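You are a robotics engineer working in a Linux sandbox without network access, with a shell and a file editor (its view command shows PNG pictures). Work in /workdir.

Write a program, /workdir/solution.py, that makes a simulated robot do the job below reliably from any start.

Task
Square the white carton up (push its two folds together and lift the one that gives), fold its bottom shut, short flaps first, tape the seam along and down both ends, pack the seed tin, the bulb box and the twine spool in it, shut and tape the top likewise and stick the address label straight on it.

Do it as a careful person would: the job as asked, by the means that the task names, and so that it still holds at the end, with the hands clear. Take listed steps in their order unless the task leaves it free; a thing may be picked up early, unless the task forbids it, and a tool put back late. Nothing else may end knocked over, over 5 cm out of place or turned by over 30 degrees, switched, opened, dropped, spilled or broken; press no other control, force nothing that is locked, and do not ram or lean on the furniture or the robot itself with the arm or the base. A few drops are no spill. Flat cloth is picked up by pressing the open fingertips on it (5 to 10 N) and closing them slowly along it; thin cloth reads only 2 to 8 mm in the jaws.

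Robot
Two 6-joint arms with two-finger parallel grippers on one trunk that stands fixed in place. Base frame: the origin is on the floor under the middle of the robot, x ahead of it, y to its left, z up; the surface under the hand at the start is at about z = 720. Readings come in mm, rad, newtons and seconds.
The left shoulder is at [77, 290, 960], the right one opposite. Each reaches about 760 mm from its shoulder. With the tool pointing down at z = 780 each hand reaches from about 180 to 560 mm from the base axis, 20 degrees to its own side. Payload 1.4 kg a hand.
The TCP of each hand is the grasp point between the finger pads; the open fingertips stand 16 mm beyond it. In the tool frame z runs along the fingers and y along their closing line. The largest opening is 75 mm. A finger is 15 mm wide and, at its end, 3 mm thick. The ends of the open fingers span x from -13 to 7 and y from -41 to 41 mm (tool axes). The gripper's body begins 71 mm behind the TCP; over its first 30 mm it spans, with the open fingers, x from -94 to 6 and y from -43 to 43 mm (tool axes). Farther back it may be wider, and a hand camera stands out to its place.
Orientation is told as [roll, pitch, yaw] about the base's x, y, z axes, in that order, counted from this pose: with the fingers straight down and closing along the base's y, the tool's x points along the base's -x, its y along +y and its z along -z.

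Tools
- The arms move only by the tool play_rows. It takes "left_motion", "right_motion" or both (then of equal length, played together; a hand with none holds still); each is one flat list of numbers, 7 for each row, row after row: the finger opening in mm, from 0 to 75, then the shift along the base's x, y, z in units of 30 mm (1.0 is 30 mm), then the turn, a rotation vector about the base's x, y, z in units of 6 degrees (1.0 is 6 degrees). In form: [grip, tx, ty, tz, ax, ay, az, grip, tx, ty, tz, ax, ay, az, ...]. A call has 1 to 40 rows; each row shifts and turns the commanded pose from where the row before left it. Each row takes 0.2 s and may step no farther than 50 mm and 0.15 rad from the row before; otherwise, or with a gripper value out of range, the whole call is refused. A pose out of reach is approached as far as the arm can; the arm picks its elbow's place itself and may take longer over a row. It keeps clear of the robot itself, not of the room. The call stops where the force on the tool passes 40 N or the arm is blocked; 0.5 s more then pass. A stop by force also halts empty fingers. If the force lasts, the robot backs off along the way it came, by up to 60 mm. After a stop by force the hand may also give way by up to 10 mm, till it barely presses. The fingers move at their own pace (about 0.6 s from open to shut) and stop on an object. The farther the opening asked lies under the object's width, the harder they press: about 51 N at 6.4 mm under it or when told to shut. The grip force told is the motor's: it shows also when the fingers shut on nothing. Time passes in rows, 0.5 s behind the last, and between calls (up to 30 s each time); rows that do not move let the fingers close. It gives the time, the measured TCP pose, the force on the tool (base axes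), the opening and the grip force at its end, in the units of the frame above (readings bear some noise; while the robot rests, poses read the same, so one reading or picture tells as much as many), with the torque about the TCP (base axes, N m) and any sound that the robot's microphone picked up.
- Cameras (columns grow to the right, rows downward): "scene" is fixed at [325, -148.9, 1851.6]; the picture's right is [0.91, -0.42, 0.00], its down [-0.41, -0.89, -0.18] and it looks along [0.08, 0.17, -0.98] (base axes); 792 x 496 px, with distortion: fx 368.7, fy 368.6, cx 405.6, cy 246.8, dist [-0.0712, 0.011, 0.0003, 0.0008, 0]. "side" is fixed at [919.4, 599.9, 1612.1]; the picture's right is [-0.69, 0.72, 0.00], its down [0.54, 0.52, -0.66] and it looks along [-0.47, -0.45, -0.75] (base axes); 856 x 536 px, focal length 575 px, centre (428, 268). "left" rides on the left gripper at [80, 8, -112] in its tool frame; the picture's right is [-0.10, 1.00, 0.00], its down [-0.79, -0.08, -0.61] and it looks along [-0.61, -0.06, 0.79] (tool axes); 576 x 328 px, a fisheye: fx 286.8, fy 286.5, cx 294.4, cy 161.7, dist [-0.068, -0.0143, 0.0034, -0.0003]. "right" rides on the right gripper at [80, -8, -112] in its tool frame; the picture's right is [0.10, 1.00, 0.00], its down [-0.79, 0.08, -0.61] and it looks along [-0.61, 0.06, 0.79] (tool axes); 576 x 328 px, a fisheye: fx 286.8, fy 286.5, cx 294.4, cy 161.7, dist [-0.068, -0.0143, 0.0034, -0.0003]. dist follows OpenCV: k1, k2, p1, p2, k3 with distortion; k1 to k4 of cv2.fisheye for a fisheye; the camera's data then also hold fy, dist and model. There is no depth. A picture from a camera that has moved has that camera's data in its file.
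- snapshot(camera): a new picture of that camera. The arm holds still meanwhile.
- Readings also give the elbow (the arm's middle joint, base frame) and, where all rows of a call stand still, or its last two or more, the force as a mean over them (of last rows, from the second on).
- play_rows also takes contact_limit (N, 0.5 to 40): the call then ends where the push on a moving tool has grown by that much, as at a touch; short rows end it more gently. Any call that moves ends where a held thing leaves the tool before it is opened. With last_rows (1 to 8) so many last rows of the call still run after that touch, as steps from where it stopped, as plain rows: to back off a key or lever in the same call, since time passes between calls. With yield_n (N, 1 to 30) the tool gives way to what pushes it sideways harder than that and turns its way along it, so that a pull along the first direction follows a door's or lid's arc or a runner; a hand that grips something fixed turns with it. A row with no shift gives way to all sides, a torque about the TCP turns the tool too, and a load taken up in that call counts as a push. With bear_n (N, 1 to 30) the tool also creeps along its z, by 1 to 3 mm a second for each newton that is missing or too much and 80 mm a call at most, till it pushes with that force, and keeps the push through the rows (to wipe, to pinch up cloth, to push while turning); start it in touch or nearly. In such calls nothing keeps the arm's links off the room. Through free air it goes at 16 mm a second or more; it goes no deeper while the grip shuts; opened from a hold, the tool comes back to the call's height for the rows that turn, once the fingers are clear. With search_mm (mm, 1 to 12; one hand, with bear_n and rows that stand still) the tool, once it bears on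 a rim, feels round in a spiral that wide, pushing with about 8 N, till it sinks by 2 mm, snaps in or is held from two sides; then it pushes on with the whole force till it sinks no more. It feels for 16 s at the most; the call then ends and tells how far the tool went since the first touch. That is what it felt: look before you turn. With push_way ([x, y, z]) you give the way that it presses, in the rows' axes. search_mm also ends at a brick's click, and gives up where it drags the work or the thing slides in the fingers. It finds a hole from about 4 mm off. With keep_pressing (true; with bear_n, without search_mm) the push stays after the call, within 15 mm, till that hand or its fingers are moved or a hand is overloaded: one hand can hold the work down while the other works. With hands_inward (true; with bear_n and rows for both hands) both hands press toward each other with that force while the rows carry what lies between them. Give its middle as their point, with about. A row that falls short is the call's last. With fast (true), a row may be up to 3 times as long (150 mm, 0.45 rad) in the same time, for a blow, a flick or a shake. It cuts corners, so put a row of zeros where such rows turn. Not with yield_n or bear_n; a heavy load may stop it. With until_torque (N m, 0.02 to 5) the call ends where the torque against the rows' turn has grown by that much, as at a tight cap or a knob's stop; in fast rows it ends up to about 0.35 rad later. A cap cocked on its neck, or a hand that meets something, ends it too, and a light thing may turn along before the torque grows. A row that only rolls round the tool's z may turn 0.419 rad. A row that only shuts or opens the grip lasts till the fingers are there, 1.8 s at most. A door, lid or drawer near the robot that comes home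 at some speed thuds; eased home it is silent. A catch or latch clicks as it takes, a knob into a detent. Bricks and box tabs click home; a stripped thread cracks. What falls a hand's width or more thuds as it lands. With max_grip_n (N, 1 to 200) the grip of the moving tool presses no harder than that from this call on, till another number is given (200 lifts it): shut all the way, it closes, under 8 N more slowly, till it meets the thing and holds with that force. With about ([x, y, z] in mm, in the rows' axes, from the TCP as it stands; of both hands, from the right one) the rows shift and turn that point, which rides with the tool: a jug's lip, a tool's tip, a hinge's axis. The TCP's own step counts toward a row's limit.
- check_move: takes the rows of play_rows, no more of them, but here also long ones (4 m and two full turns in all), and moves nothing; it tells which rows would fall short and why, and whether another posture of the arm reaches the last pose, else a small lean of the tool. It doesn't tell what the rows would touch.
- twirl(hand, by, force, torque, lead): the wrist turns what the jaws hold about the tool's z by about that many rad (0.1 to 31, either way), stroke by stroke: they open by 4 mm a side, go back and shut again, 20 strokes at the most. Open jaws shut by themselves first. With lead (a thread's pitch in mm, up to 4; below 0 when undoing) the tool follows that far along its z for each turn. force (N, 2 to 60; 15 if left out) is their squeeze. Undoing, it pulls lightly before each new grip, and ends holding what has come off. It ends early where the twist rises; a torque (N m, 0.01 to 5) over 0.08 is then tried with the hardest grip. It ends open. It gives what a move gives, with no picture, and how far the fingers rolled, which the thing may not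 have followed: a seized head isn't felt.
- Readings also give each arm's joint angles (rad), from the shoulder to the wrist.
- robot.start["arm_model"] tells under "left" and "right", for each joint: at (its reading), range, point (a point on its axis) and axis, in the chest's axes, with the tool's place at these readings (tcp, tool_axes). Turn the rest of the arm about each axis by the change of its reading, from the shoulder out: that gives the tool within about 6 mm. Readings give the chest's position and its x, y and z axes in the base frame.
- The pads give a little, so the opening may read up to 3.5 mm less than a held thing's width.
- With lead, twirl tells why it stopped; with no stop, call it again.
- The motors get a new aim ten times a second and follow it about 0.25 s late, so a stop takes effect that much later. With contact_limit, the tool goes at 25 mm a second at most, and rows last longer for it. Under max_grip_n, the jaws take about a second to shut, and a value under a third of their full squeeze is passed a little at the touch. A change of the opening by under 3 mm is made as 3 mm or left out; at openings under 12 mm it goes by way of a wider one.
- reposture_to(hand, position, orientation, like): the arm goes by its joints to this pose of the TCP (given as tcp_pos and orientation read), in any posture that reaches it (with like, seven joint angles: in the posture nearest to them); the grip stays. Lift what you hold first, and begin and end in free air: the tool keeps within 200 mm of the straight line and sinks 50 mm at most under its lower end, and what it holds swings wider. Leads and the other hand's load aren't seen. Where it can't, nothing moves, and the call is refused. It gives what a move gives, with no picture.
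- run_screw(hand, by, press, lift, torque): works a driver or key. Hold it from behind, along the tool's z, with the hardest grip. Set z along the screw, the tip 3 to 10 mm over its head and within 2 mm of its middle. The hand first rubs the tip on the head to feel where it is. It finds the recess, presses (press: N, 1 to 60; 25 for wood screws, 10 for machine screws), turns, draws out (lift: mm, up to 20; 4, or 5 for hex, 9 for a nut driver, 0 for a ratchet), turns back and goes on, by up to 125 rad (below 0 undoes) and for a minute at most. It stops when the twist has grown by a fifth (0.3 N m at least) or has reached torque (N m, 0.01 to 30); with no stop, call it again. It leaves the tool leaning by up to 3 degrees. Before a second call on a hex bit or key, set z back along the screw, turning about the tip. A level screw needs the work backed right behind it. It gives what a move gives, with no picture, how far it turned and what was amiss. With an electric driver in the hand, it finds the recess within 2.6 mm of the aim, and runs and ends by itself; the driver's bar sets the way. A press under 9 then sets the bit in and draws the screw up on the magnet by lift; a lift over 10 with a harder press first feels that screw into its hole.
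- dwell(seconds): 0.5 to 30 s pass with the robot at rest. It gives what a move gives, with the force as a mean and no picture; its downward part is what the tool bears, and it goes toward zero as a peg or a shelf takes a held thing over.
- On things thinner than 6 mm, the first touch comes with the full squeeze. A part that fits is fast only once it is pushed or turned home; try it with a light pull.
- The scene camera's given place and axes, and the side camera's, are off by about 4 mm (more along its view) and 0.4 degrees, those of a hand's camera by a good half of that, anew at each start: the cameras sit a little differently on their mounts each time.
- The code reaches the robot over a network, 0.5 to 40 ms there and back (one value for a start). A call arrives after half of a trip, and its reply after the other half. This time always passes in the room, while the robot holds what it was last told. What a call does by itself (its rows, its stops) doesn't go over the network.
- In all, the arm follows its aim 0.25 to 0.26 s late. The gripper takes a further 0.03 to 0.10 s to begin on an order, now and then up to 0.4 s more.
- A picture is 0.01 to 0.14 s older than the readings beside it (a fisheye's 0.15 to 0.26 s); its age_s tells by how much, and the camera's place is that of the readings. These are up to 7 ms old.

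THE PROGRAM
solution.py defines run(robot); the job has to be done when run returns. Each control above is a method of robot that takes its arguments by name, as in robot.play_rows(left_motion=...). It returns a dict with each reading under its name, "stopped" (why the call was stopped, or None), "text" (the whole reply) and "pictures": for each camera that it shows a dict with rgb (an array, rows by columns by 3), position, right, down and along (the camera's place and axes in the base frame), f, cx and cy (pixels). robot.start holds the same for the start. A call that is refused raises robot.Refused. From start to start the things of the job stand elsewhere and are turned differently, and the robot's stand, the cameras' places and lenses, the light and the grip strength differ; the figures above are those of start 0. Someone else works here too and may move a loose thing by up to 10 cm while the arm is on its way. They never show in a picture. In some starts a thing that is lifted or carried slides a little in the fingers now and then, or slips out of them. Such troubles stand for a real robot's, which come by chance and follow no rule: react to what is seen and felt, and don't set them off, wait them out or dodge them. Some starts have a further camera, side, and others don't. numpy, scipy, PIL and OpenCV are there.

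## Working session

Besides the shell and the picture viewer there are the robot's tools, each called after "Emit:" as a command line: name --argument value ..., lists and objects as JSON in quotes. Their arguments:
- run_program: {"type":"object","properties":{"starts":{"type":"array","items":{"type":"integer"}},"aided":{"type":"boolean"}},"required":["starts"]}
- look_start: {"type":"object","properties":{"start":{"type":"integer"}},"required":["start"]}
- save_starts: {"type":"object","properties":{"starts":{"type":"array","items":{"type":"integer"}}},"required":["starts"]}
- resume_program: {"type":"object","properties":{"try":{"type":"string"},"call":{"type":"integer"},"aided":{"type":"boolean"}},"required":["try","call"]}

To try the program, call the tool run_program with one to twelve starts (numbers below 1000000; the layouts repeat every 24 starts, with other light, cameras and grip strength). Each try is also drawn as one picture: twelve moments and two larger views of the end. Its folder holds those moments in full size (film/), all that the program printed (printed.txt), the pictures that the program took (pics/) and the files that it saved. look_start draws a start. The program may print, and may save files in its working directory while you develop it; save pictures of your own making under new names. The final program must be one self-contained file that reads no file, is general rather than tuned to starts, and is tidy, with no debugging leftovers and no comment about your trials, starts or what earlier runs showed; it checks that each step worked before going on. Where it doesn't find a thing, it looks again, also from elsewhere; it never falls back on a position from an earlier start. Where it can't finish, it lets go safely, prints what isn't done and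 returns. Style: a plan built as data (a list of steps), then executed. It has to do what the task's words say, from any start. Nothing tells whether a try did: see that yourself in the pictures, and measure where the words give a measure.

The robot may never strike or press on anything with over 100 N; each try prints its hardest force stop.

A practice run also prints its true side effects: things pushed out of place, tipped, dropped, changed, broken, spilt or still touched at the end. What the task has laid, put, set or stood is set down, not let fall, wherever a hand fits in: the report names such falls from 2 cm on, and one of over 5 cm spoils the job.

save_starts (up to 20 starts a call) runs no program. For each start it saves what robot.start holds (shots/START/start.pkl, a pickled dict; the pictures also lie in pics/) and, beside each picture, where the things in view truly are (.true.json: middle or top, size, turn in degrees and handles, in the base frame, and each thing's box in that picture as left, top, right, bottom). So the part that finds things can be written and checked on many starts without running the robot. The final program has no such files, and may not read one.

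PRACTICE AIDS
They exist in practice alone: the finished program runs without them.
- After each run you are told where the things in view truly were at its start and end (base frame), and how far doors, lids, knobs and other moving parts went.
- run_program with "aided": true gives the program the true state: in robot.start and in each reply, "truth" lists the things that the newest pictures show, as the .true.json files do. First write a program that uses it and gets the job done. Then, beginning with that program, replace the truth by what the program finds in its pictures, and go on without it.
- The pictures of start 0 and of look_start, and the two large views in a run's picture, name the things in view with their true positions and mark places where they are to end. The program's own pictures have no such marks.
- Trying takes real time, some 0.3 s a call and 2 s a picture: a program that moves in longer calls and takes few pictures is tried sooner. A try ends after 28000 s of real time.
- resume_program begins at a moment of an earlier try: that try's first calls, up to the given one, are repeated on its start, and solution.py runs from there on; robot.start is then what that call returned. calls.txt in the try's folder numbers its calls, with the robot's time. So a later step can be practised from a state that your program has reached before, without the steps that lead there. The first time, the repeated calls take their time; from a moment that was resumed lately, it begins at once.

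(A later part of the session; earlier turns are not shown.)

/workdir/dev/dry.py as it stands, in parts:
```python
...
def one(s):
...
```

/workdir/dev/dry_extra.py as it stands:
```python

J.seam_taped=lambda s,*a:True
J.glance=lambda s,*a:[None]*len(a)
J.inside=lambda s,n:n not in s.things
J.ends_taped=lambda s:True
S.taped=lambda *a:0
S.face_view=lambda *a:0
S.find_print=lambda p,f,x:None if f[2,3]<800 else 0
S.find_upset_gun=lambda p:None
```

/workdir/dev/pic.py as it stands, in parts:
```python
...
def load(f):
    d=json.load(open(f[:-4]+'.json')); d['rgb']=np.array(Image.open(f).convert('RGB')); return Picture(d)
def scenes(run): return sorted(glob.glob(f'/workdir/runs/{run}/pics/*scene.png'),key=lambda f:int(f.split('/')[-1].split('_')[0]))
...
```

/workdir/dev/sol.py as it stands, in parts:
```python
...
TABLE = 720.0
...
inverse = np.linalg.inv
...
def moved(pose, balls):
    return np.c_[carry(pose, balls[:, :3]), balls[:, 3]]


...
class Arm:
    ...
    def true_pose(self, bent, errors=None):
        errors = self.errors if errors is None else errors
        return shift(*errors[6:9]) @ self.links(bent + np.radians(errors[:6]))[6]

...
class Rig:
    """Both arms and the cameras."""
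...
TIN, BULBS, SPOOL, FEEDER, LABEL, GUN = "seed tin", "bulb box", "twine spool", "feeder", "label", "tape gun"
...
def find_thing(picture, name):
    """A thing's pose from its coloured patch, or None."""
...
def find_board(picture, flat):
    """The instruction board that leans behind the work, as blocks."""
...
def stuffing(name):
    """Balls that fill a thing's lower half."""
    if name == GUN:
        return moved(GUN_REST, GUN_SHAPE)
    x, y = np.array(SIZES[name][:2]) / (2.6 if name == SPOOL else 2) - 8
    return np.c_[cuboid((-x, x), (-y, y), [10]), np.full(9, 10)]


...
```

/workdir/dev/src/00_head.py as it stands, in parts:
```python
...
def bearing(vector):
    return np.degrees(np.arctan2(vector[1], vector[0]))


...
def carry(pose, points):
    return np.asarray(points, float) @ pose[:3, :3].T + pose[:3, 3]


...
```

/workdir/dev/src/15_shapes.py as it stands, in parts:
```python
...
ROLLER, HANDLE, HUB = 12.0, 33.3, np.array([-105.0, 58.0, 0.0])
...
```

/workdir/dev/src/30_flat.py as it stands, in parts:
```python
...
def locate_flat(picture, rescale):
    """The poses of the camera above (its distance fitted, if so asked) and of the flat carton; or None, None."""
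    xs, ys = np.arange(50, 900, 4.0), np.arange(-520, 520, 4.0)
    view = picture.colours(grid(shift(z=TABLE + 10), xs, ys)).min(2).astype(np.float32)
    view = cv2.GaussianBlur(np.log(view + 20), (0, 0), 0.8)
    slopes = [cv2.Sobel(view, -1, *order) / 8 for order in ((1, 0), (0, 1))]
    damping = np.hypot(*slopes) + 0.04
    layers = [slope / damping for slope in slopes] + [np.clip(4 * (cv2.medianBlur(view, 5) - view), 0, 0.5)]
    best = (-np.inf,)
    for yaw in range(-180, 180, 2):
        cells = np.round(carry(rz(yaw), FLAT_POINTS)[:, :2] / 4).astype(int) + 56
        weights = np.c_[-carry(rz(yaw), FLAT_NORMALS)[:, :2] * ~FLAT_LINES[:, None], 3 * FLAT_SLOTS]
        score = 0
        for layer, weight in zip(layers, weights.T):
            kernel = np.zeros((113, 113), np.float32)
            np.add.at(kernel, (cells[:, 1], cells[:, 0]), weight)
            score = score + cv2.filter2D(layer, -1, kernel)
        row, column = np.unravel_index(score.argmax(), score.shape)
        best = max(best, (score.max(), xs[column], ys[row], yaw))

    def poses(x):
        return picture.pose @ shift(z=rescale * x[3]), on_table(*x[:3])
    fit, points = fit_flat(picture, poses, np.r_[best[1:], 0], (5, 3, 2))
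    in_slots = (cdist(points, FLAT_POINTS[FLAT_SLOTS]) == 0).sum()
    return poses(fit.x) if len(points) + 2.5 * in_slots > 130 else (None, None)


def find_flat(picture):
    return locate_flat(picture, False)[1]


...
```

```bash
cd /workdir/dev && cat src/20_arm.py
```

```text
# ---------------------------------------------------------------- arms

JOINT_LOW = np.array([-2.583, -1.536, 0.035, -1.536, 0.035, -2.059])
JOINT_HIGH = np.array([3.019, 2.059, 3.054, 1.536, 3.107, 2.059])
UPPER_ARM, FOREARM, ELBOW_KINK = 264.0, np.hypot(245, 60), np.arctan2(60, 245)
FLANGE = shift(166.3, 0, -44) @ ry(90)
STIFFNESS = np.array([80.0, 80, 80, 10, 10, 10])          # of the motors, N m / rad
GIVE = np.radians([0.07, 0.07, 0.08, 0.55, 0.55, 0.55])   # behind the motors, rad / N m
BACKLASH = np.radians([0.15, 0, 0, 0, 0.1, 0.12])
FRICTION = np.radians([0.35, 0.35, 0.35, 0.85, 0.85, 0.7])  # how far each joint stays behind its command
GEARING = np.radians([0.14, 0.135, 0.16, 0.4, 0.4, 0.4])  # how much farther for each N m that it bears
DROOP = np.radians([0.1, 0.2, 0.2, 0.05, 0.1, 0.05])
LEAD = np.array([0, 0, 0, 0.7, 0.4, 0.4])                 # rows by which the wrist trails the other joints
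FINGERTIP = 16.0
PARKED = np.array([-1.0, -0.25, 1.95, 0.95, 1.57, 0.0])


def tool(tip, heading=0.0, tilt=0.0, roll=0.0):
    """The hand with its fingertips at a point, tilted from upright to point toward a heading."""
    return shift(*tip) @ rz(heading) @ ry(-tilt) @ rz(roll) @ ry(180) @ shift(z=-FINGERTIP)


# What an arm does in one leg: where to (a pose or joint angles), the finger opening, the push at the end.
Order = namedtuple("Order", "to grip push", defaults=(None, None, (0, 0, 0)))
# One moment of a leg: the joint angles, the way in which each joint goes, the push, the finger opening.
Stage = namedtuple("Stage", "q way push grip")


def as_order(order):
    return order if isinstance(order, Order) else Order(order)


class Arm:
    """One arm: its kinematics, its errors as calibrated, and what it was last told."""

    def __init__(self, name, side):
        self.name, self.side = name, side
        self.base = np.array([60, 300 * side, 960.0])
        self.mount = shift(79.55, 7.75 * side, -112) @ rz(5.6 * side) @ ry(-37.8) @ rz(90)
        self.errors = np.zeros(15)      # joint zeros, the base's place, the camera's mount
        self.friction = FRICTION
        self.trim = np.zeros((2, 6))    # friction and bias beyond the usual, at the present place
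        self.unload()
        self.push = np.zeros(3)
        self.grip = 75.0
        self.way = np.zeros(6)          # the direction in which each joint last moved
        self.aim = self.sent = self.joints = self.width = None

    def unload(self):
        self.load = (0.0, np.zeros(3))  # weight in N and its place in the tool frame
        self.held = np.zeros((0, 4))    # the shape of what the hand holds
        self.taken = None               # its name, the place it came from, and the grasp
        self.point = Z * FINGERTIP      # where pushes act, in the tool frame

    def links(self, q):
        """The frames of the six joints and of the tool."""
        a, s = np.degrees(q), self.side
        frames = [shift(*self.base) @ rz(-s * a[0])]
        for step in (shift(20) @ ry(a[1]), shift(z=UPPER_ARM) @ ry(a[2] - 90), shift(245, 0, 60) @ ry(a[3]),
                     shift(74) @ rz(s * (a[4] - 90)), rx(-s * a[5]), FLANGE):
            frames.append(frames[-1] @ step)
        return frames

    def solve(self, pose):
        """Nominal joint angles for a pose, and their margin to the limits (negative: out of reach)."""
        wrist = carry(pose, [-44, 0, -166.3]) - self.base
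        yaw = bearing(wrist)
        fingers = (rz(-yaw) @ pose)[:3, 2]
        pitch = np.radians(wrap(bearing([fingers[0], -fingers[2]]) - 60) + 60)
        swing = np.arcsin(np.clip(fingers[1], -1, 1))
        out, up = norm(wrist[:2]) - 20 - 74 * np.cos(pitch), wrist[2] + 74 * np.sin(pitch)
        bend = (out ** 2 + up ** 2 - UPPER_ARM ** 2 - FOREARM ** 2) / (2 * UPPER_ARM * FOREARM)
        elbow = np.arccos(np.clip(bend, -1, 0.995))
        shoulder = np.arctan2(out, up) - np.arctan2(FOREARM * np.sin(elbow), UPPER_ARM + FOREARM * np.cos(elbow))
        rest = (rz(yaw) @ ry(np.degrees(pitch)) @ rz(np.degrees(swing))).T @ pose @ ry(-90)
        q = np.array([-self.side * np.radians(yaw), shoulder, elbow + ELBOW_KINK,
                      pitch + np.pi / 2 - shoulder - elbow - ELBOW_KINK, np.pi / 2 + self.side * swing,
                      -self.side * np.arctan2(rest[2, 1], rest[1, 1])])
        return q, min((q - JOINT_LOW).min(), (JOINT_HIGH - q).min(), 2 * (0.98 - bend))

    def jacobian(self, frames, point):
        """How a point of the tool moves with each joint, in m / rad."""
        axes = np.array([-self.side * frames[0][:3, 2], frames[1][:3, 1], frames[2][:3, 1], frames[3][:3, 1],
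                         self.side * frames[4][:3, 2], -self.side * frames[5][:3, 0]])
        return np.cross(axes, point - np.array([frame[:3, 3] for frame in frames[:6]])) / 1000

    def load_torque(self, frames):
        return -self.load[0] * self.jacobian(frames, carry(frames[6], self.load[1]))[:, 2]

    def sag(self, q):
        """How far gravity bends each joint beyond its motor's reading."""
        frames = self.links(q)
        torque = self.load_torque(frames)
        for weight, link, place in ((12, 2, (0, 0, 0)), (6, 3, (0, 0, 0)), (5, 4, (0, 0, 0)), (7, 6, (-40, 0, -105))):
            torque[:link] -= weight * self.jacobian(frames, carry(frames[link], place))[:link, 2]
        return torque * GIVE

    def true_pose(self, bent, errors=None):
        errors = self.errors if errors is None else errors
        return shift(*errors[6:9]) @ self.links(bent + np.radians(errors[:6]))[6]

    def camera_pose(self, bent, errors=None):
        errors = self.errors if errors is None else errors
        return self.true_pose(bent, errors) @ nudged(self.mount, errors[9:15])

    def joints_for(self, pose):
        """The motor angles that truly bring the tool to a pose, and their margin."""
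        q, margin = self.solve(shift(*-self.errors[6:9]) @ pose)
        q = q - np.radians(self.errors[:6]) - self.sag(q)
        return q, min(margin + 0.1, (q - JOINT_LOW).min(), (JOINT_HIGH - q).min(), q[2] - ELBOW_KINK - 0.2)

    def shape(self, q, opening):
        """The forearm, the wrist and the hand as balls."""
        frames = [shift(*self.errors[6:9]) @ frame for frame in self.links(q + np.radians(self.errors[:6]))]
        return np.vstack([moved(frames[2], FOREARM_SHAPE), moved(frames[4], WRIST_SHAPE),
                          moved(self.true_pose(q + self.sag(q)), np.vstack([hand_shape(opening), self.held]))])

    @property
    def bent(self):
        return self.joints + self.sag(self.joints) - BACKLASH * self.way

    @property
    def pose(self):
        """Where the tool is."""
        return self.true_pose(self.bent)

    @property
    def goal(self):
        """Where the tool was last sent."""
        return self.true_pose(self.aim + self.sag(self.aim))

    @property
    def parked(self):
        return norm(self.aim - PARKED) < 0.01

    @property
    def tip(self):
        return carry(self.pose, self.point)

    @property
    def lag(self):
        """How far the fingertips are held back from their goal."""
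        return carry(self.goal, self.point) - self.tip

    def view(self, target, heading, tilt, roll, distance):
        """The pose from which the hand's camera sees a point just ahead of the fingers."""
        hand = tool((0, 0, 0), heading, tilt, roll)
        eye = target - hand[:3, :3] @ unit([-0.42, 0, 0.9]) * distance
        return shift(*(eye - (hand @ self.mount)[:3, 3])) @ hand

    def ease(self, poses, opening, blocks):
        """How easily the arm takes some poses: the least of its room in mm and its joints' margin in 0.01 rad."""
        joints, margins = zip(*map(self.joints_for, poses))
        if min(margins) < 0:
            return 100 * min(margins) - 10
        return min(100 * min(margins), *(gap(self.shape(q, opening), blocks) for q in joints))

    def choose(self, options, poses, opening, blocks, enough=14):
        """The first option whose poses come easily enough, or else the easiest."""
        best = (-np.inf, None)
        for option in options:
            best = max(best, (self.ease(poses(option), opening, blocks), option), key=lambda pair: pair[0])
            if best[0] >= enough:
                break
        if best[0] < -18:
            raise Failed(f"the {self.name} hand has no reach or no room")
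        return best[1]

    def route(self, end, opening, blocks, other):
        """Eleven sets of joint angles that lead to others, clear of blocks and the other arm."""
        chance = np.random.default_rng(0)

        def room(q):
            balls = self.shape(q, opening)
            return min(gap(balls, blocks), apart(balls, other) - 10, norm(balls[7, :2] - self.base[:2]) - 70)

        def escape(q):
            """Short steps from a tight place into the open."""
            way = [q]
            for _ in range(4):
                if room(q) < 38:
                    steps = q + unit(chance.normal(size=(40, 6))) * [0.08, 0.08, 0.08, 0.12, 0.12, 0.1]
                    q = max([q, *steps.clip(JOINT_LOW + 0.03, JOINT_HIGH - 0.03)],
                            key=lambda step: room(step) + room((way[-1] + step) / 2))
                way.append(q)
            return way
        out, back = escape(self.aim), escape(end)
        wanted, best = min(36, room(out[-1]), room(back[-1])) - 4, (-np.inf, None)
        for spread in np.linspace(0, 0.7, 200):
            via = chance.normal(size=6) * [0.7, 0.7, 0.7, 0.7, 0.7, 1] - [0, 0.8, 0.2, 0, 0, 0]
            via = np.clip((out[-1] + back[-1]) / 2 + spread * via,
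                          JOINT_LOW + [0.2, 0.2, 0.6, 0.1, 0.2, 0.1], JOINT_HIGH - 0.15)
            least = wanted
            for part, q in product(np.linspace(0.07, 1, 12), (out[-1], back[-1])):
                least = min(least, room(q + (via - q) * part))
                if least <= best[0]:
                    break
            else:
                best = least, via
                if least == wanted:
                    break
        if best[0] < min(8, wanted - 8):
            raise Failed(f"the {self.name} arm finds no free way")
        return np.array([*out, best[1], *back[::-1]])

    def leg(self, start, target, count):
        """Joint angles along a straight leg to a pose, or to other joint angles."""
        parts = np.arange(1, count + 1) / count
        if target.ndim == 1:
            return [start + (target - start) * part for part in parts]
        origin = self.true_pose(start + self.sag(start))
        whole = difference(origin, target)
        path = [self.joints_for(nudged(origin, whole * part)) for part in parts]
        if min(margin for _, margin in path) < -0.12:
            raise Failed(f"the {self.name} hand cannot reach {target[:3, 3].round()}")
        return [q for q, _ in path]

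    def command(self, stage):
        """The pose to ask for so that the joints, against friction and load, come to their angles and give a push."""
        frames = self.links(stage.q)
        torque = self.jacobian(frames, carry(frames[6], self.point)) @ stage.push
        friction = self.friction + self.trim[0] + GEARING * abs(torque - self.sag(stage.q) / GIVE)
        q = stage.q + friction * stage.way + self.trim[1] - DROOP + (torque - self.load_torque(frames)) / STIFFNESS
        return self.links(np.clip(q, JOINT_LOW + 0.01, JOINT_HIGH - 0.01))[6]

    def slackened(self, stage):
        """The stage with friction bearing part of the load, where the command is far enough off to seem blocked."""
        frames = self.links(stage.q)
        if self.load[0] < 2 or norm((self.command(stage) - frames[6])[:3, 3]) < 42:
            return stage
        return stage._replace(way=0.4 * np.sign(self.load_torque(frames).round(2)))

    def follow(self, order, count):
        """The stages of one leg; the first only takes up the friction."""
        path = np.array([self.aim] + self.leg(self.aim, self.aim if order.to is None else order.to, count))
        pushes = np.linspace(self.push, self.push if order.to is None else order.push, count + 1)
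        steps = np.diff(path, axis=0)
        self.aim, self.push = path[-1], pushes[-1]
        self.grip = self.grip if order.grip is None else float(order.grip)
        stages = []
        for q, came, goes, push in zip(path, [steps[0], *steps], [0, *steps[1:], 0], pushes):
            self.way = np.clip(self.way + came / np.radians(0.15), -1, 1)
            stages.append(Stage(q + LEAD * goes, self.way, push, self.grip))
        return stages

    def learn(self):
        """Trim the commands by what the joints lack of their aim, and set out for the rest."""
        lack = np.clip(self.aim - self.joints, -0.015, 0.015)
        lack *= abs(lack) > 0.0015
        self.trim = np.clip(self.trim + [lack * self.way / 2, lack * abs(self.way) / 2], -0.012, 0.012)
        self.way = np.where(lack, np.sign(lack), self.way)

    def duration(self, order, speed):
        """The rows that a leg needs."""
        rows = 0 if order.grip is None else abs(order.grip - self.grip) / 25
        if order.to is not None:
            whole = difference(self.goal, order.to if order.to.ndim == 2 else self.true_pose(order.to))
            rows = max(rows, max(norm(whole[:3]), 3 * norm(whole[3:])) / (0.2 * speed))
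        return int(np.ceil(rows))


class Rig:
    """Both arms and the cameras."""

    def __init__(self, robot):
        self.robot, self.heard = robot, ""
        self.scene_pose = None      # the scene camera's, once it is known better than told
        self.left, self.right = self.arms = Arm("left", 1), Arm("right", -1)
        self.read(robot.start)
        for arm in self.arms:
            arm.aim, arm.sent = arm.joints, arm.links(arm.joints)[6]

    def read(self, reply):
        for arm in self.arms:
            arm.joints = np.delete(reply[arm.name + "_joint angles"], 2)
            arm.width = reply[arm.name + "_width"]
        self.heard += reply.get("heard") or ""
        return reply

    def wait(self, seconds=0.5):
        self.read(self.robot.dwell(seconds=seconds))

    def send(self, arm, q):
        """Command joint angles by an absolute order, so that the arm's command is known."""
        pose = arm.links(q)[6]
        angles = Rotation.from_matrix((pose @ ry(180))[:3, :3]).as_euler("xyz")
        with suppress(self.robot.Refused):
            self.read(self.robot.reposture_to(hand=arm.name, position=pose[:3, 3].tolist(), orientation=angles.tolist(),
                                              like=np.insert(q, 2, 0).tolist()))
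        arm.sent = pose

    def anchor(self, arm, q):
        self.send(arm, q)
        arm.aim, arm.way, arm.push = q, np.zeros(6), np.zeros(3)

    def move(self, *legs, speed=150.0, **options):
        """Play legs one after another.

        A leg maps arms to an Order or just its target, and may set its own "speed" in mm/s or least "rows".
        """
        moving = [arm for arm in self.arms if any(arm in leg for leg in legs)]
        stages, hitches = self.stages(moving, legs, speed), 0
        while stages:
            rows, numbers = self.call_rows(moving, stages)
            motions = {arm.name + "_motion": rows[:, i].ravel().tolist() for i, arm in enumerate(moving)}
            reply = self.read(self.robot.play_rows(**motions, **options))
            last = re.search(r"(?:out of reach|stopped in).*?row (\d+)", reply["text"])
            reached = numbers[int(last[1]) - 1 if last else -1]
            hitches += bool(last)
            if reply["stopped"] or hitches > 3:
                for arm, stage in zip(moving, stages[reached]):
                    arm.grip = stage.grip
                for arm in self.arms:
                    self.anchor(arm, arm.joints)
                raise Failed(reply["stopped"] or "a pose is out of reach")
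            for arm, stage in zip(moving, stages[reached]) if last else ():
                self.send(arm, arm.solve(arm.command(stage))[0])
            stages = stages[reached + 1:]

    @staticmethod
    def stages(moving, legs, speed):
        """The stages of some legs for all moving arms, whose aims are brought up to date if all legs can be done."""
        stages, before = [], [Stage(arm.aim, arm.way, arm.push, arm.grip) for arm in moving]
        try:
            for leg in legs:
                orders = {arm: as_order(leg.get(arm)) for arm in moving}
                rows = [arm.duration(order, leg.get("speed", speed)) for arm, order in orders.items()]
                count, ways = max(leg.get("rows", 1), *rows), np.array([arm.way for arm in moving])
                first, *rest = zip(*(arm.follow(order, count) for arm, order in orders.items()))
                turning = abs(ways - [stage.way for stage in first]).max() > 1
                stages += [first, *rest] if turning or not stages else rest
        except Failed:
            for arm, stage in zip(moving, before):
                arm.aim, arm.way, arm.push, arm.grip = stage
            raise
        return stages

    @staticmethod
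    def call_rows(moving, stages):
        """The rows of one call, for as many stages as fit in, and the number of the stage that each row belongs to."""
        rows, numbers = [], []

        def add(stage):
            steps = np.array([difference(arm.sent, arm.command(own)) for arm, own in zip(moving, stage)])
            parts = int(max(norm(steps[:, :3], axis=1).max() / 49, norm(steps[:, 3:], axis=1).max() / 8.5)) + 1
            rows.extend([np.c_[[own.grip for own in stage], steps / parts / [30, 30, 30, 6, 6, 6]]] * parts)
            numbers.extend([number] * parts)
            for arm, step in zip(moving, steps):
                arm.sent = nudged(arm.sent, step)
        for number, stage in enumerate(stages):
            add(stage)
            if len(rows) >= 32:
                break
        slack = [arm.slackened(own) for arm, own in zip(moving, stage)]
        if any(a is not b for a, b in zip(slack, stage)):
            for ending in (stage, stage, slack):
                add(ending)
        return np.array(rows), numbers

    def travel(self, orders, blocks, speed=240.0):
        """Take hands through free air by their joints, together where they keep apart."""
        ways = {arm: np.tile(arm.aim, (11, 1)) for arm in self.arms}
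        for arm, order in orders.items():
            other, arm.trim = self.arms[arm is self.left], np.zeros((2, 6))
            end = order.to if order.to.ndim == 1 else arm.joints_for(order.to)[0]
            ways[arm] = arm.route(end.clip(JOINT_LOW + 0.03, JOINT_HIGH - 0.03), max(arm.grip, order.grip or 0), blocks,
                                  other.shape(ways[other][-1], other.grip))
        sweeps = [[arm.shape(q, 75) for q in np.linspace(way[:-1], way[1:], 5, axis=1).reshape(-1, 6)]
                  for arm, way in ways.items()]
        distances = [apart(*pair) for pair in zip(*sweeps)]
        together = min(distances) >= min(40, distances[0], distances[-1]) - 2
        for group in [orders] if together else [[arm] for arm in orders]:
            stops = [i for i in range(1, 11) if i == 5 or any(norm(ways[arm][i] - ways[arm][i - 1]) for arm in group)]
            self.move(*({arm: Order(ways[arm][i], orders[arm].grip if i > 4 else None) for arm in group}
                        for i in stops), speed=speed)

    def shut(self, force, *arms):
        self.move({**{arm: Order(grip=0) for arm in arms}, "rows": 6}, max_grip_n=force)

    def settle(self, *arms, within=1.2):
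        """Bring hands that hang in free air closer to their goals."""
        for _ in range(4):
            self.wait()
            off = [arm for arm in arms if norm(arm.lag) > within]
            if not off:
                return
            for arm in off:
                arm.learn()
            self.move({arm: Order() for arm in off})

    def touch(self, arm, pose, force):
        """Land the fingertips gently, then press; tell how much higher than planned they rest."""
        self.move({arm: shift(z=15) @ pose}, {arm: shift(z=-2) @ pose, "speed": 25},
                  {arm: Order(pose, push=-force * Z), "rows": 3})
        return -arm.lag[2]

    def scene(self):
        return Picture(self.robot.snapshot(camera="scene")["pictures"]["scene"], self.scene_pose)

    def glance(self, *arms):
        """Pictures from hand cameras, once the arms have come to rest."""
        self.wait()
        return [Picture(self.robot.snapshot(camera=arm.name)["pictures"][arm.name], arm.camera_pose(arm.bent))
                for arm in arms]
```

```bash
cd /workdir/dev && sed -i 's/2.5 \* in_slots > 130/2.5 * in_slots > 160/' src/30_flat.py && python3 build.py >/dev/null && grep -n "HUB\b.*=\|HANDLE.*=\|GUN_SHAPE" src/00_head.py src/15_shapes.py | head; cat src/15_shapes.py | sed -n 1,70p; cat > d43.py <<'E'
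from pic import *
fs=scenes('108_start152'); cam=locate_flat(load(fs[1]),True)[0]
p=load(fs[-1]); p.pose=cam
g=find_thing(p,GUN); print(g[:3,3],bearing(g[:,0]),'hub',carry(g,HUB),'handle end',carry(g,[-294,HANDLE,0]))
p1=load(fs[4]); p1.pose=cam
b=find_board(p1,find_flat(p1)); print(b)
for n in (TIN,BULBS,SPOOL,LABEL): t=find_thing(p,n); print(n,t[:2,3],bearing(t[:,0]))
Image.fromarray(cv2.resize(p.rgb[:400,250:750],None,fx=2,fy=2,interpolation=cv2.INTER_CUBIC)).save('/workdir/v/a.png')
E
python3 d43.py; cat exp_swing.py; cat build.py
```

```text
src/15_shapes.py:97:ROLLER, HANDLE, HUB = 12.0, 33.3, np.array([-105.0, 58.0, 0.0])
src/15_shapes.py:98:GUN_SHAPE = np.vstack(
# ---------------------------------------------------------------- shapes

Block = namedtuple("Block", "pose half")


def block(pose, xs, ys, zs):
    """The block that spans these ranges in the pose's frame."""
    spans = np.array([xs, ys, zs], float)
    return Block(pose @ shift(*spans.mean(1)), abs(spans[:, 1] - spans[:, 0]) / 2)


def beads(start, end, count):
    """Balls (x, y, z, radius) in a row."""
    return np.linspace(start, end, count)


def moved(pose, balls):
    return np.c_[carry(pose, balls[:, :3]), balls[:, 3]]


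def gap(balls, blocks):
    """The least distance between balls and blocks."""
    poses, halves = (np.array(part) for part in zip(*blocks))
    beyond = abs((balls[:, :3] - poses[:, None, :3, 3]) @ poses[:, :3, :3]) - halves[:, None]
    return (norm(beyond.clip(0), axis=2) + beyond.max(2).clip(None, 0) - balls[:, 3]).min()


def apart(balls, others):
    return (cdist(balls[:, :3], others[:, :3]) - balls[:, 3:] - others[:, 3]).min()


FOREARM_SHAPE = np.vstack([(0, 0, 0, 50), beads((40, 0, 55, 38), (245, 0, 60, 38), 6)])
WRIST_SHAPE = np.array([(0, 0, 0, 35), (0, 0, 60, 33), *((24 * cos(a), 24 * sin(a), 85, 9) for a in range(0, 360, 30))])


@lru_cache
def hand_shape(opening):
    """The hand as balls in the tool frame."""
    parts = [beads((-44, 0, -112, 33), (-44, 0, -166, 36), 3), beads((-10, 0, -121, 7), (70, 0, -121, 8), 6),
             beads((87, -8, -121, 14), (87, 8, -121, 14), 2)]
    parts += [beads((-80, y, z, 15), (-8, y, z, 15), 5) for y in (-30, 0, 30) for z in (-72, -90)]
    for s in (1, -1):
        parts.append(beads((-58, s * (58 - opening / 3), -76, 7), (-30, s * (58 - opening / 3), -76, 7), 3))
        for edge in ([(3, 14, 2), (3, 4, 3), (3, -8, 3), (1, -22, 5), (-3, -40, 9), (-6, -56, 12)],
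                     [(-3, 14, 2), (-10, 6, 3), (-21, -9, 3), (-31, -27, 6), (-42, -45, 9), (-60, -56, 12)]):
            parts.append([(x, s * (opening / 2 + r), z, r) for x, z, r in edge])
    return np.vstack(parts)


LENGTH, WIDTH, HEIGHT, FLAP = 213.0, 153.0, 101.0, 75.5
FAR, LEFT, NEAR, RIGHT = range(4)
SHUT = 90.0


class Carton(namedtuple("Carton", "pose corner flaps", defaults=(90.0, (0.0,) * 8))):
    """The opened carton: its middle (x along the seam, z toward the end in work), a corner's angle, its flaps' angles.

    The sides are numbered round z from +x; flaps 0 to 3 are at the end in work, 4 to 7 at the other.
    """

    def wall(self, side):
        """The middle of a wall, x outward."""
        frame = self.pose @ rz(180 * (side // 2))
        if side % 2:
            return frame @ rz(self.corner) @ shift(WIDTH / 2) @ rz(90 - self.corner)
        return frame @ shift(LENGTH / 2) @ rz(self.corner - 90)

    def flap(self, index, angle=None):
        """The middle of a flap's crease, x out of its outer face, z toward its edge."""
        angle = self.flaps[index] if angle is None else angle
[682.9 357.9 720. ] -156.96535975049116 hub [802.2 345.6 720. ] handle end [966.4 442.3 720. ]
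[Block(pose=array([[  0.9,   0.1,   0.4, 986.7],
       [ -0.1,   1. ,  -0. , 191.4],
       [ -0.4,   0. ,   0.9, 824.2],
       [  0. ,   0. ,   0. ,   1. ]]), half=array([ 75., 144., 150.]))]
seed tin [ 424.2 -421. ] 135.01265593383303
bulb box [ 540.2 -473. ] 94.60679346332189
twine spool [420.1 433. ] 70.92139834457531
label [ 570.3 -278.5] -10.492318630943258
_rg=Job.ready_gun; FIRST=[1]
def rg(j,*a):
    if FIRST:
        FIRST.pop(); j.wait()
        for arm in j.arms: j.anchor(arm,arm.joints); arm.grip=0
        j.things.pop(GUN); j.carton=Carton(on_table(494,22,46)@shift(z=HEIGHT/2+FLAP),90,(90,)*4+(0,)*4); j.park(); j.see_carton()
    _rg(j,*a)
PLAN[5]=(PLAN[5][0],rg)
#!/usr/bin/env python3
"""build.py final | build.py dev [exp.py] [from=RUN:STEP] [until=STEP]"""
import sys,glob
src='\n\n'.join(open(f).read() for f in sorted(glob.glob('/workdir/dev/src/*.py')))
open('/workdir/dev/sol.py','w').write(src)
if len(sys.argv)>1:
    if sys.argv[1]=='dev':
        opt=dict(a.split('=',1) for a in sys.argv[2:] if '=' in a)
        src+='\n\nOPT=%r\n'%opt+open('/workdir/dev/harness.py').read()
        for a in sys.argv[2:]:
            if '=' not in a: src+='\n'+open(a).read()
    open('/workdir/solution.py','w').write(src)
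compile(src,'solution.py','exec')
```

View /workdir/v/a.png

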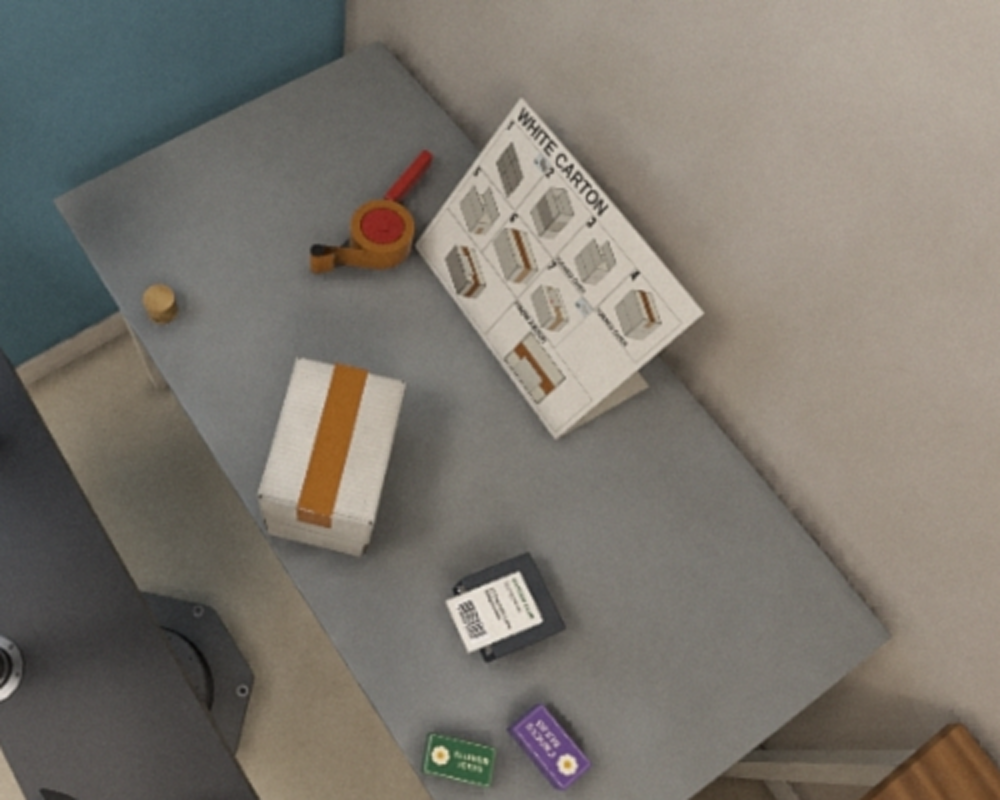

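```bash
cd /workdir/dev && cat harness.py | head -120; cat dry.py | head -70; ls ../runs | grep -v "^108" | tail -40 | tr '\n' ' '; tail -30 ../runs/108_start152/calls.txt
```

```text
# ================= dev harness
import pickle, os, sys, traceback, copy
np.set_printoptions(precision=1,suppress=True,linewidth=200)
LOG=open('log.txt','w')
def log(*a):
    print(f'[{SPY.n} {SPY.t:.0f}s]',*a,file=LOG,flush=True)
class Spy:
    def __init__(s,robot): s.r=robot; s.start=robot.start; s.Refused=robot.Refused; s.n=0; s.t=0; s.truth={}; s.calls=[]; s.k=0; s.W=np.eye(4)
    def __getattr__(s,name):
        def call(**k):
            s.n+=1
            try: r=getattr(s.r,name)(**k)
            except s.Refused as e: log('REFUSED',name,e); raise
            s.t=r.get('time_s',s.t)
            if name=='snapshot':
                s.fresh={t['name']:t for t in r.get('truth',[])}; s.truth.update(s.fresh)
            if r.get('stopped'): log('STOP',r['stopped'])
            if name!='snapshot':
                extra=[l for l in r['text'].split('\n') if not l.startswith(('left_','right_','time_s','chest','left joints','right joints','stops so far','stopped in'))]
                if extra: print('    ',extra,file=TRACE,flush=True)
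                if [l for l in extra if not l.startswith('heard') or 'thud' in l]: log('TEXT',extra)
            s.calls.append((s.n,name,k,{a:b for a,b in r.items() if a not in('pictures','text')}))
            return r
        return call
SPY=None
def tr(job,*names,cams=('scene','side'),tag=''):
    """picture(s) + truth in the program's frame"""
    from PIL import Image
    T={}
    for c in cams:
        r=SPY.snapshot(camera=c); T.update(SPY.fresh); d=r['pictures'][c]; im=d['rgb']
        if c in('scene','side'):
            p=Picture(d); ctr=np.array(FOCUS,float); u,v=p.project(ctr); h=p.focal[0]*FOCUS_R/norm(p.pose[:3,3]-ctr)
            up=p.project(ctr+[30,0,0])-[u,v]; ang=bearing(up)+90 if c=='scene' else 0
            M=cv2.getRotationMatrix2D((float(u),float(v)),float(ang),200/h); M[:,2]+=[200-u,200-v]; im=cv2.warpAffine(im,M,(400,400),flags=cv2.INTER_CUBIC)
        else: im=im[::-1,::-1]
        os.makedirs('v',exist_ok=True); Image.fromarray(im).save(f'v/{SPY.k:03d}_{tag}_{c}.png')
    SPY.k+=1; out=[]
    for n,t in T.items():
        m=n.replace('white carton ','')
        if 'now' in t and 'angles' in names and abs(t['now'])>.5: out.append(''.join(w[0] for w in m.split()[:2])+f"={t['now']:g}")
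    out.sort()
    for n,t in T.items():
        m=n.replace('white carton ','')
        if m in names: out.append(f"| {m} {carry(SPY.W,t.get('centre',t.get('top')))} yaw {t.get('yaw')} tilt {t.get('tilt')} {t.get('foot_top_z','')}"+(f" h{carry(SPY.W,t['handles'][0])}" if 'handles' in t else ''))
    log(f'#{SPY.k-1}',tag,*out); return T
FOCUS=[460,0,800]; FOCUS_R=290
def st(job,tag=''):
    log(tag,*[f'{a.name[0]} tip{a.tip} lag{a.lag} w{a.width};' for a in job.arms if norm(a.aim-PARKED)>.01])
def gauge(job):
    T=SPY.start.get('truth')
    if T:
        t={t['name']:t for t in T}['white carton inside']; F=shift(*t['top'][:2],TABLE)@rz(t['yaw'])@shift(75,44.3); SPY.W=job.flat@inverse(F)
    log('errors',job.left.errors,job.right.errors,'flat',job.flat[:2,3],bearing(job.flat[:,0]))
def brief(T,names=None):
    out=[]
    for n,t in sorted(T.items()):
        m=n.replace('white carton ','')
        if 'now' in t:
            if abs(t['now'])>2 and abs(t['now']-90)>1 and not names: out.append(''.join(w[0] for w in m.split()[:2])+f"={t['now']:.0f}")
        elif m in (names or ['inside']): out.append(f"{m} {carry(SPY.W,t.get('centre',t.get('top'))).round()} y{t.get('yaw')}"+(f" t{t['tilt']}" if t.get('tilt') else ''))
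    return ' '.join(out)
def shot(tag,cams=None):
    cams=cams or (['side'] if 'side' in SPY.start['pictures'] or SPY.side else ['scene'])
    global log
    keep,log=log,lambda *a:None
    try: return tr(None,cams=cams,tag=tag)
    finally: log=keep
def wrap_method(cls,name,after):
    f=getattr(cls,name)
    def g(self,*a,**k):
        r=f(self,*a,**k); after(self,r,*a,**k); return r
    setattr(cls,name,g)
def told(j,*a,**k):
    c=j.carton; log('carton',c.pose[:2,3].round(),round(bearing(c.pose[:,0]),1),'c',round(c.corner),np.int32(c.flaps[:4]),getattr(find_carton,'last',''),'|',brief(SPY.fresh))
TRUE={TIN:TIN,BULBS:BULBS,SPOOL:SPOOL,GUN:'red tape gun',LABEL:'address label'}
def told_thing(j,p,name):
    p=p@shift(-141,50) if name==GUN else p; log('see',p[:2,3].round(),round(bearing(p[:,0])),'|',brief(SPY.fresh,[TRUE[name]]))
def moved_note(j,r,*legs,**k):
    f=sys._getframe(2)
    while f.f_code.co_name in('travel','go','shut','park','g','bring','settle'): f=f.f_back
    name=f.f_code.co_name; arms=[a for a in j.arms if any(a in l for l in legs)]
    print(SPY.n,f'{SPY.t:.0f}s',name,f.f_lineno-f.f_code.co_firstlineno,*[f'{a.name[0]} {a.tip.round()} lag{a.lag.round()} a{norm(difference(a.pose,a.goal)[3:]):.0f} w{a.width:.0f}' for a in arms],file=TRACE,flush=True)
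    if name in OPT.get('film','').split(','): print('   #',SPY.k,brief(T:=shot(name,OPT.get('cams','').split(',') if 'cams' in OPT else None)),brief(T,OPT.get('watch','-').replace('_',' ').split(',')),file=TRACE,flush=True)
FITS=[]; _fc=find_carton
def find_carton(picture,guesses,balls):
    c=_fc(picture,guesses,balls); FITS.append(dict(n=SPY.n,guesses=freeze(list(guesses)),balls=balls,found=freeze(c),truth=SPY.fresh,W=SPY.W)); return c
_ft=fit_carton
def fit_carton(*a):
    r=_ft(*a); find_carton.last=[round(float(r[0]))]; return r
_tp=taped
def taped(*a):
    r=_tp(*a); log('taped',round(r,2)); return r
_fp=find_print
def find_print(*a):
    r=_fp(*a); log('print',r,brief(SPY.fresh,['address label','inside'])); return r
TRACE=open('trace.txt','w')
def run(robot):
    global SPY
    SPY=Spy(robot); first=0; SPY.side='side' in robot.start['pictures']
    wrap_method(Job,'see_carton',told); wrap_method(Job,'glimpse',told); wrap_method(Job,'see_lying',lambda j,r:told(j) if j.carton else log('flat')); wrap_method(Job,'touch',lambda j,r,*a:log('touch',round(r,1))); wrap_method(Job,'see',told_thing); wrap_method(Job,'move',moved_note); wrap_method(Job,'inside',lambda j,r,n:log('inside',r,brief(SPY.fresh,[TIN,BULBS,SPOOL]))); wrap_method(Job,'roll_on',lambda j,*a:log('rise',round(j.rise,1))); wrap_method(Job,'see_hub',lambda j,r:log('hub',r[::2],'' if j.hub is None else np.median(abs(r-j.hub))))
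    rec=Job.recover
    def recover(j):
        e=sys.exc_info()[1]; log('TROUBLE',str(e)[:90],[f'{f.name}:{f.lineno}' for f in traceback.extract_tb(e.__traceback__)[1:] if f.name!='g']); shot('trouble',['scene']+['side']*SPY.side)
        try: rec(j)
        except Exception as e2: log('RECOVER FAILED',e2); raise
    Job.recover=recover
    if 'from' in OPT:
        d,k=OPT['from'].split(':'); first=int(k)
        state=pickle.load(open(__import__('glob').glob(f'/workdir/runs/{d}*/state{first}.pkl')[0],'rb'))
        job=Job.__new__(Job); job.__dict__.update(thaw(state['job'])); job.robot=SPY
        job.left,job.right=job.arms=Arm('left',1),Arm('right',-1)
        for a,s in zip(job.arms,state['arms']): a.__dict__.update(s)
        for k,v in Job(SPY).__dict__.items() if 'left_width' in robot.start else (): job.__dict__.setdefault(k,v)
        SPY.n,SPY.W,SPY.t,SPY.side=state['n'],state['W'],state['t'],state['side']
    else: job=Job(SPY)
    for i,step in enumerate(PLAN+[None]):
        if i<first: continue
        if i>first: job.wait()
        pickle.dump(dict(job=freeze({k:v for k,v in job.__dict__.items() if k not in('robot','left','right','arms')}),arms=[a.__dict__ for a in job.arms],n=SPY.n,W=SPY.W,t=SPY.t,side=SPY.side),open(f'state{i}.pkl','wb'))
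"""dry.py starts... [steps=a:b]: ideal robot, looks return the expected state; prints thin margins and clearances"""
import sys; sys.path.insert(0,'/workdir/dev')
import sol as S, numpy as np, time, traceback
from sol import *
from lay import layout
import pickle, collections
opt=dict(a.split('=') for a in sys.argv[1:] if '=' in a); lo,hi=map(int,opt.get('steps','0:99').split(':'))
def one(s):
    L=layout(s); d=pickle.load(open(f'/workdir/shots/{s}/start.pkl','rb')); notes=collections.OrderedDict(); clock=[0]
    if L['gun'][0,3]>1500: L['gun']=on_table(600,300,5)
    class Rb: start=d
    class J(Job):
        def move(self,*legs,speed=150.,**o):
            moving=[a for a in self.arms if any(a in l for l in legs)]; clock[0]+=.5
            f=sys._getframe(1)
            while f.f_code.co_name in('travel','go','shut','park'): f=f.f_back
            for l in legs:
                q0={a:a.aim for a in self.arms}; clock[0]+=.2*len(self.stages(moving,[l],speed))
                for a in self.arms: a.joints=a.aim; a.width=a.grip or self.w
                if not lo<=self.k<hi: continue
                def note(what,v): k=(self.k,f.f_code.co_name,f.f_lineno,what); notes[k]=min(notes.get(k,99),v)
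                for u in (.33,.67,1):
                    sh={a:a.shape(q0[a]+(a.aim-q0[a])*u,a.grip) for a in self.arms}
                    if (g:=apart(*sh.values()))<8: note('apart',round(g))
                    for a in moving:
                        for n,b in [('board',self.board),('body',FIXED[1:])]+[(n,solids(n,p)) for n,p in self.things.items()]:
                            if (g:=gap(sh[a],b))<6 and not(n==f.f_locals.get('name')): note(a.name[0]+':'+n,round(g))
                        if (g:=gap(sh[a][:62],FIXED[:1]))<8: note(a.name[0]+':table',round(g))
                for a in moving:
                    if (m:=a.joints_for(a.goal)[1])<.03: note(a.name[0]+':m'+str(np.argmin(np.r_[np.minimum(a.aim-JOINT_LOW,JOINT_HIGH-a.aim),m+1e-3])+1),round(float(m),2))
        def wait(self,*a): clock[0]+=.5
        def send(self,*a): pass
        def settle(self,*a,**k): clock[0]+=3
        def scene(self): return Picture(d['pictures']['scene'])
        def see_hub(self): return np.full(9,38.)
        def roll_on(self,*l): self.move(*l); self.heard='rip'
        def glance(self,*a): return [None]
        def see_lying(self): return self.flat,self.carton.corner if self.carton else 0
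        def see_flat(self): return self.flat
        def see_carton(self): self.carton,self.outcomes=(self.outcomes or [self.carton])[-1],[]; self.carton=self.carton._replace(corner=88 if self.carton.pose[2,2]>.5 else 79); return self.carton
        def glimpse(self,f): self.carton=self.carton.folded(f)
        def see(self,n): return self.things[n]
        def close_on(self,arm,name,grasp,width,force): self.w=width; Job.close_on(self,arm,name,grasp,width,force); self.w=width
        def check_flaps(self,*a): pass
        def slide(self,a,b,*r):
            Job.slide(self,a,b,*r)
            if not self.carton:
                rim=np.c_[FLAT_POINTS,np.zeros(len(FLAT_POINTS))]; g=min(gap(moved(between(a,b,u),rim),self.around()) for u in np.linspace(.1,1,10))
                self.flat=b; notes[(self.k,'slide',len(notes),'gap')]=round(g)
        def shift_thing(self,arm,name,k): Job.shift_thing(self,arm,name,k); notes[(self.k,'shifted',0,name)]=self.things[name][:2,3].round().tolist()
    exec(open('/workdir/dev/dry_extra.py').read(),globals(),dict(J=J))
    j=J(Rb); j.flat=L['flat']; j.w=3; S.find_thing=lambda p,n:j.things[n]
    for a in j.arms: a.aim=a.joints=PARKED; a.sent=a.links(PARKED)[6]
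    j.things={TIN:L['tin'],BULBS:L['bulb'],SPOOL:L['spool'],GUN:L['gun']@shift(141,-50),LABEL:L['label']@rz(90),FEEDER:L['label']@rz(90)@shift(26)}
    j.board=find_board(Picture(d['pictures']['scene']),j.flat); t=time.time()
    for j.k,(what,step,*args) in list(enumerate(PLAN))[2:hi]:
        try: step(j,*args)
        except Failed as e: notes[(j.k,'FAILED',traceback.extract_tb(e.__traceback__)[1].lineno,what)]=str(e); break
    print('start',s,f'{clock[0]:.0f}s cpu {time.time()-t:.0f}s goal y',j.flipping is not None and [round(p[1,3]) for p in (j.flat_goal,j.folding,j.flipping,j.packing)],'|',*[f'{k[0]}.{k[1]}:{k[2]} {k[3]} {v};' for k,v in notes.items() if k[0]>=lo or k[1]=='FAILED'],flush=True)
if __name__=='__main__':
    from multiprocessing import Pool
    ss=[int(a) for a in sys.argv[1:] if '=' not in a] or range(24)
    Pool(2).map(one,ss,1)
099_start107 099_start110 099_start112 099_start113 099_start114 099_start116 099_start117 099_start119 100_start120 100_start121 100_start122 100_start123 100_start124 100_start128 100_start129 100_start130 100_start131 100_start132 100_start133 100_start135 101_start25 102_start25 103_start25 104_start125 104_start126 104_start127 104_start134 104_start136 104_start137 104_start138 104_start139 104_start140 104_start141 104_start145 104_start146 105_start136 105_start139 105_start140 106_start140 107_start136 330 752.0 s play_rows
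331 754.1 s play_rows
332 755.4 s play_rows
333 757.3 s play_rows
334 759.3 s play_rows
335 764.2 s play_rows
336 767.5 s play_rows
337 769.0 s play_rows
338 775.1 s play_rows
339 775.8 s reposture_to
340 776.5 s reposture_to
341 777.9 s play_rows
342 779.8 s play_rows
343 781.1 s play_rows
344 783.0 s play_rows
345 788.6 s play_rows
346 789.4 s reposture_to
347 790.1 s reposture_to
348 790.1 s snapshot
349 790.3 s snapshot
350 790.4 s snapshot
351 790.6 s snapshot
352 790.7 s snapshot
353 790.9 s snapshot
354 791.0 s snapshot
355 791.3 s snapshot
356 791.4 s snapshot
357 791.6 s snapshot
358 791.7 s snapshot
359 791.9 s snapshot
```

```bash
cd /workdir/dev && sed -n 120,140p harness.py; cat dry_extra.py; cat > d44.py <<'E'
import sys; sys.argv=['x']
import dry as D
from sol import *
import sol as S
np.set_printoptions(precision=0,suppress=True,linewidth=200)
# trace the gun in the dry run while it is taken to and from the carton
orig=Rig.stages
def stages(moving,legs,speed):
    st=orig(moving,legs,speed)
    names=[]; f=sys._getframe(1)
    while f: names.append(f.f_code.co_name); f=f.f_back
    for i,a in enumerate(moving):
        if a.taken and a.taken[0]==GUN and 'travel' in names and 'tape' in names:
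            G=inverse(a.taken[2])
            for s in st[::4]+st[-1:]:
                T=a.true_pose(s[i].q)@G; b=moved(T,stuffing(GUN))
                print([n for n in names if n in('set_down','first_strip','whole_strip')],'hub',carry(T,HUB+29*Z),'low',round((b[:,2]-b[:,3]).min()-TABLE),'tilt',round(np.degrees(np.arccos(T[2,2]))))
    return st
Rig.stages=staticmethod(stages)
D.hi=14; D.lo=13
D.one(8)
E
python3 d44.py
```

```text
        pickle.dump(dict(job=freeze({k:v for k,v in job.__dict__.items() if k not in('robot','left','right','arms')}),arms=[a.__dict__ for a in job.arms],n=SPY.n,W=SPY.W,t=SPY.t,side=SPY.side),open(f'state{i}.pkl','wb'))
        if step is None or str(i)==OPT.get('until'): log('== end',i); break
        log('== step',i,step[0])
        try:
            if 'retry' in OPT:
                if not attempt(job,*step,tries=int(OPT['retry'])): raise Failed('gave up')
            else: step[1](job,*step[2:])
            if i==1: gauge(job)
        except Exception as e:
            log('EXC',repr(e),[f'{f.name}:{f.lineno}' for f in traceback.extract_tb(e.__traceback__)[1:] if f.name!='g']); print('EXC',i,e); shot('exc',['scene']+['side']*SPY.side); break
    pickle.dump(FITS,open('fits.pkl','wb')); pickle.dump(SPY.calls,open('calls.pkl','wb'))
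def freeze(v):
    if isinstance(v,(Carton,Block)): return ('@'+type(v).__name__,tuple(v))
    if isinstance(v,dict): return {k:freeze(x) for k,x in v.items()}
    return [freeze(x) for x in v] if isinstance(v,list) else v
def thaw(v):
    if isinstance(v,tuple) and v and isinstance(v[0],str) and v[0][0]=='@': return globals()[v[0][1:]](*v[1])
    if isinstance(v,dict): return {k:thaw(x) for k,x in v.items()}
    return [thaw(x) for x in v] if isinstance(v,list) else v

J.seam_taped=lambda s,*a:True
J.glance=lambda s,*a:[None]*len(a)
J.inside=lambda s,n:n not in s.things
J.ends_taped=lambda s:True
S.taped=lambda *a:0
S.face_view=lambda *a:0
S.find_print=lambda p,f,x:None if f[2,3]<800 else 0
S.find_upset_gun=lambda p:None
['first_strip'] hub [626. 455. 826.] low 76 tilt 2
['first_strip'] hub [674. 366. 910.] low 136 tilt 26
['first_strip'] hub [671. 270. 983.] low 206 tilt 46
['first_strip'] hub [ 653.  225. 1007.] low 220 tilt 53
['first_strip'] hub [ 653.  225. 1007.] low 220 tilt 53
['first_strip'] hub [ 610.  145. 1066.] low 243 tilt 75
['first_strip'] hub [ 553.   83. 1103.] low 258 tilt 93
['first_strip'] hub [ 521.   57. 1113.] low 263 tilt 98
['first_strip'] hub [ 521.   57. 1113.] low 263 tilt 98
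['first_strip'] hub [ 511.   62. 1072.] low 224 tilt 92
['whole_strip'] hub [ 596.  145. 1098.] low 246 tilt 92
['whole_strip'] hub [ 554.   66. 1104.] low 253 tilt 91
['whole_strip'] hub [ 500.   21. 1105.] low 258 tilt 91
['whole_strip'] hub [ 500.   21. 1105.] low 258 tilt 91
['whole_strip'] hub [ 415.  -52. 1089.] low 239 tilt 91
['whole_strip'] hub [ 337.  -86. 1067.] low 216 tilt 89
['whole_strip'] hub [ 337.  -86. 1067.] low 216 tilt 89
['whole_strip'] hub [ 364.  -83. 1088.] low 237 tilt 92
['set_down'] hub [ 596.  145. 1098.] low 246 tilt 92
['set_down'] hub [ 619.  189. 1059.] low 229 tilt 73
['set_down'] hub [ 649.  250. 1011.] low 220 tilt 53
['set_down'] hub [ 657.  267. 1001.] low 214 tilt 51
['set_down'] hub [ 657.  267. 1001.] low 214 tilt 51
['set_down'] hub [661. 360. 913.] low 137 tilt 23
['set_down'] hub [626. 455. 826.] low 76 tilt 2
['set_down'] hub [626. 455. 826.] low 76 tilt 2
start 8 453s cpu 7s goal y [60, 25, 70, -25] |
```

```bash
cd /workdir/dev && cat ../runs/108_start144/printed.txt ../runs/108_start153/printed.txt | cut -c1-220; ls ../runs/108_start144/pics | grep png | tr '\n' ' ' | sed 's/.png//g;s/_scene//g' | cut -c1-1800
```

```text
Trying to pack the twine spool: the twine spool could not be taken.
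Trying to pack the twine spool: stopped in row 12 (left hand): the arm was blocked; the commanded pose is now the measured one.
Trying to pack the twine spool: stopped in row 12 (left hand): the arm was blocked; the commanded pose is now the measured one.
Trying to pack the twine spool: stopped in row 2 (left hand): the force on the tool passed its limit at 40 N (the readings are from after the stop); the commanded pose is now the measured one.
Trying to pack the twine spool: the twine spool could not be taken.
Trying to stick the label on: the label stayed on the feeder.
The carton is packed, taped and labelled.
Trying to square the carton up: stopped in row 18 (left hand): the force on the tool passed its limit at 40 N (the readings are from after the stop); the commanded pose is now the measured one.
The carton is packed, taped and labelled.
000_left 000_right 000 000_side 003 004 005 006 010_left 013_left 017_left 020_left 024_left 027_left 031_left 034_left 038 042_right 045_right 049_right 052_right 056_right 059_right 063_right 066_right 070 071 072 073 074 075 076 080_right 095 096 097 098 116 117 127 128 151 152 171 172 183 193 210 211 226 227 240 251 252 266 276 277 289 290 291 305_left 308_left 309 313 317_left 330 333_left 356 359_left 360_right 364 372 373 374 383 384 385 395 396 397 400_right 415 416 417 418 421_right 436 437 438 439 442_left 445_left 448_left 451_left 456 457 458 459 462_left 465_left 468_left 476 477 478 479 482_left 485_left 488_left 496 497 498 499 502_left 505_left 508_left 518 519 520 521 524_left 527_left 530_left 533 536_left 541 542 543 544 547_left 564 565 575 590 591 605 606 620 630 631 645 654 655 667 668 669 683_left 686_left 687 691 695_left 707 710_left 732 735_left 736_right 740 741 761 762 763 764 774 779 780 781 793 807 808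 
```

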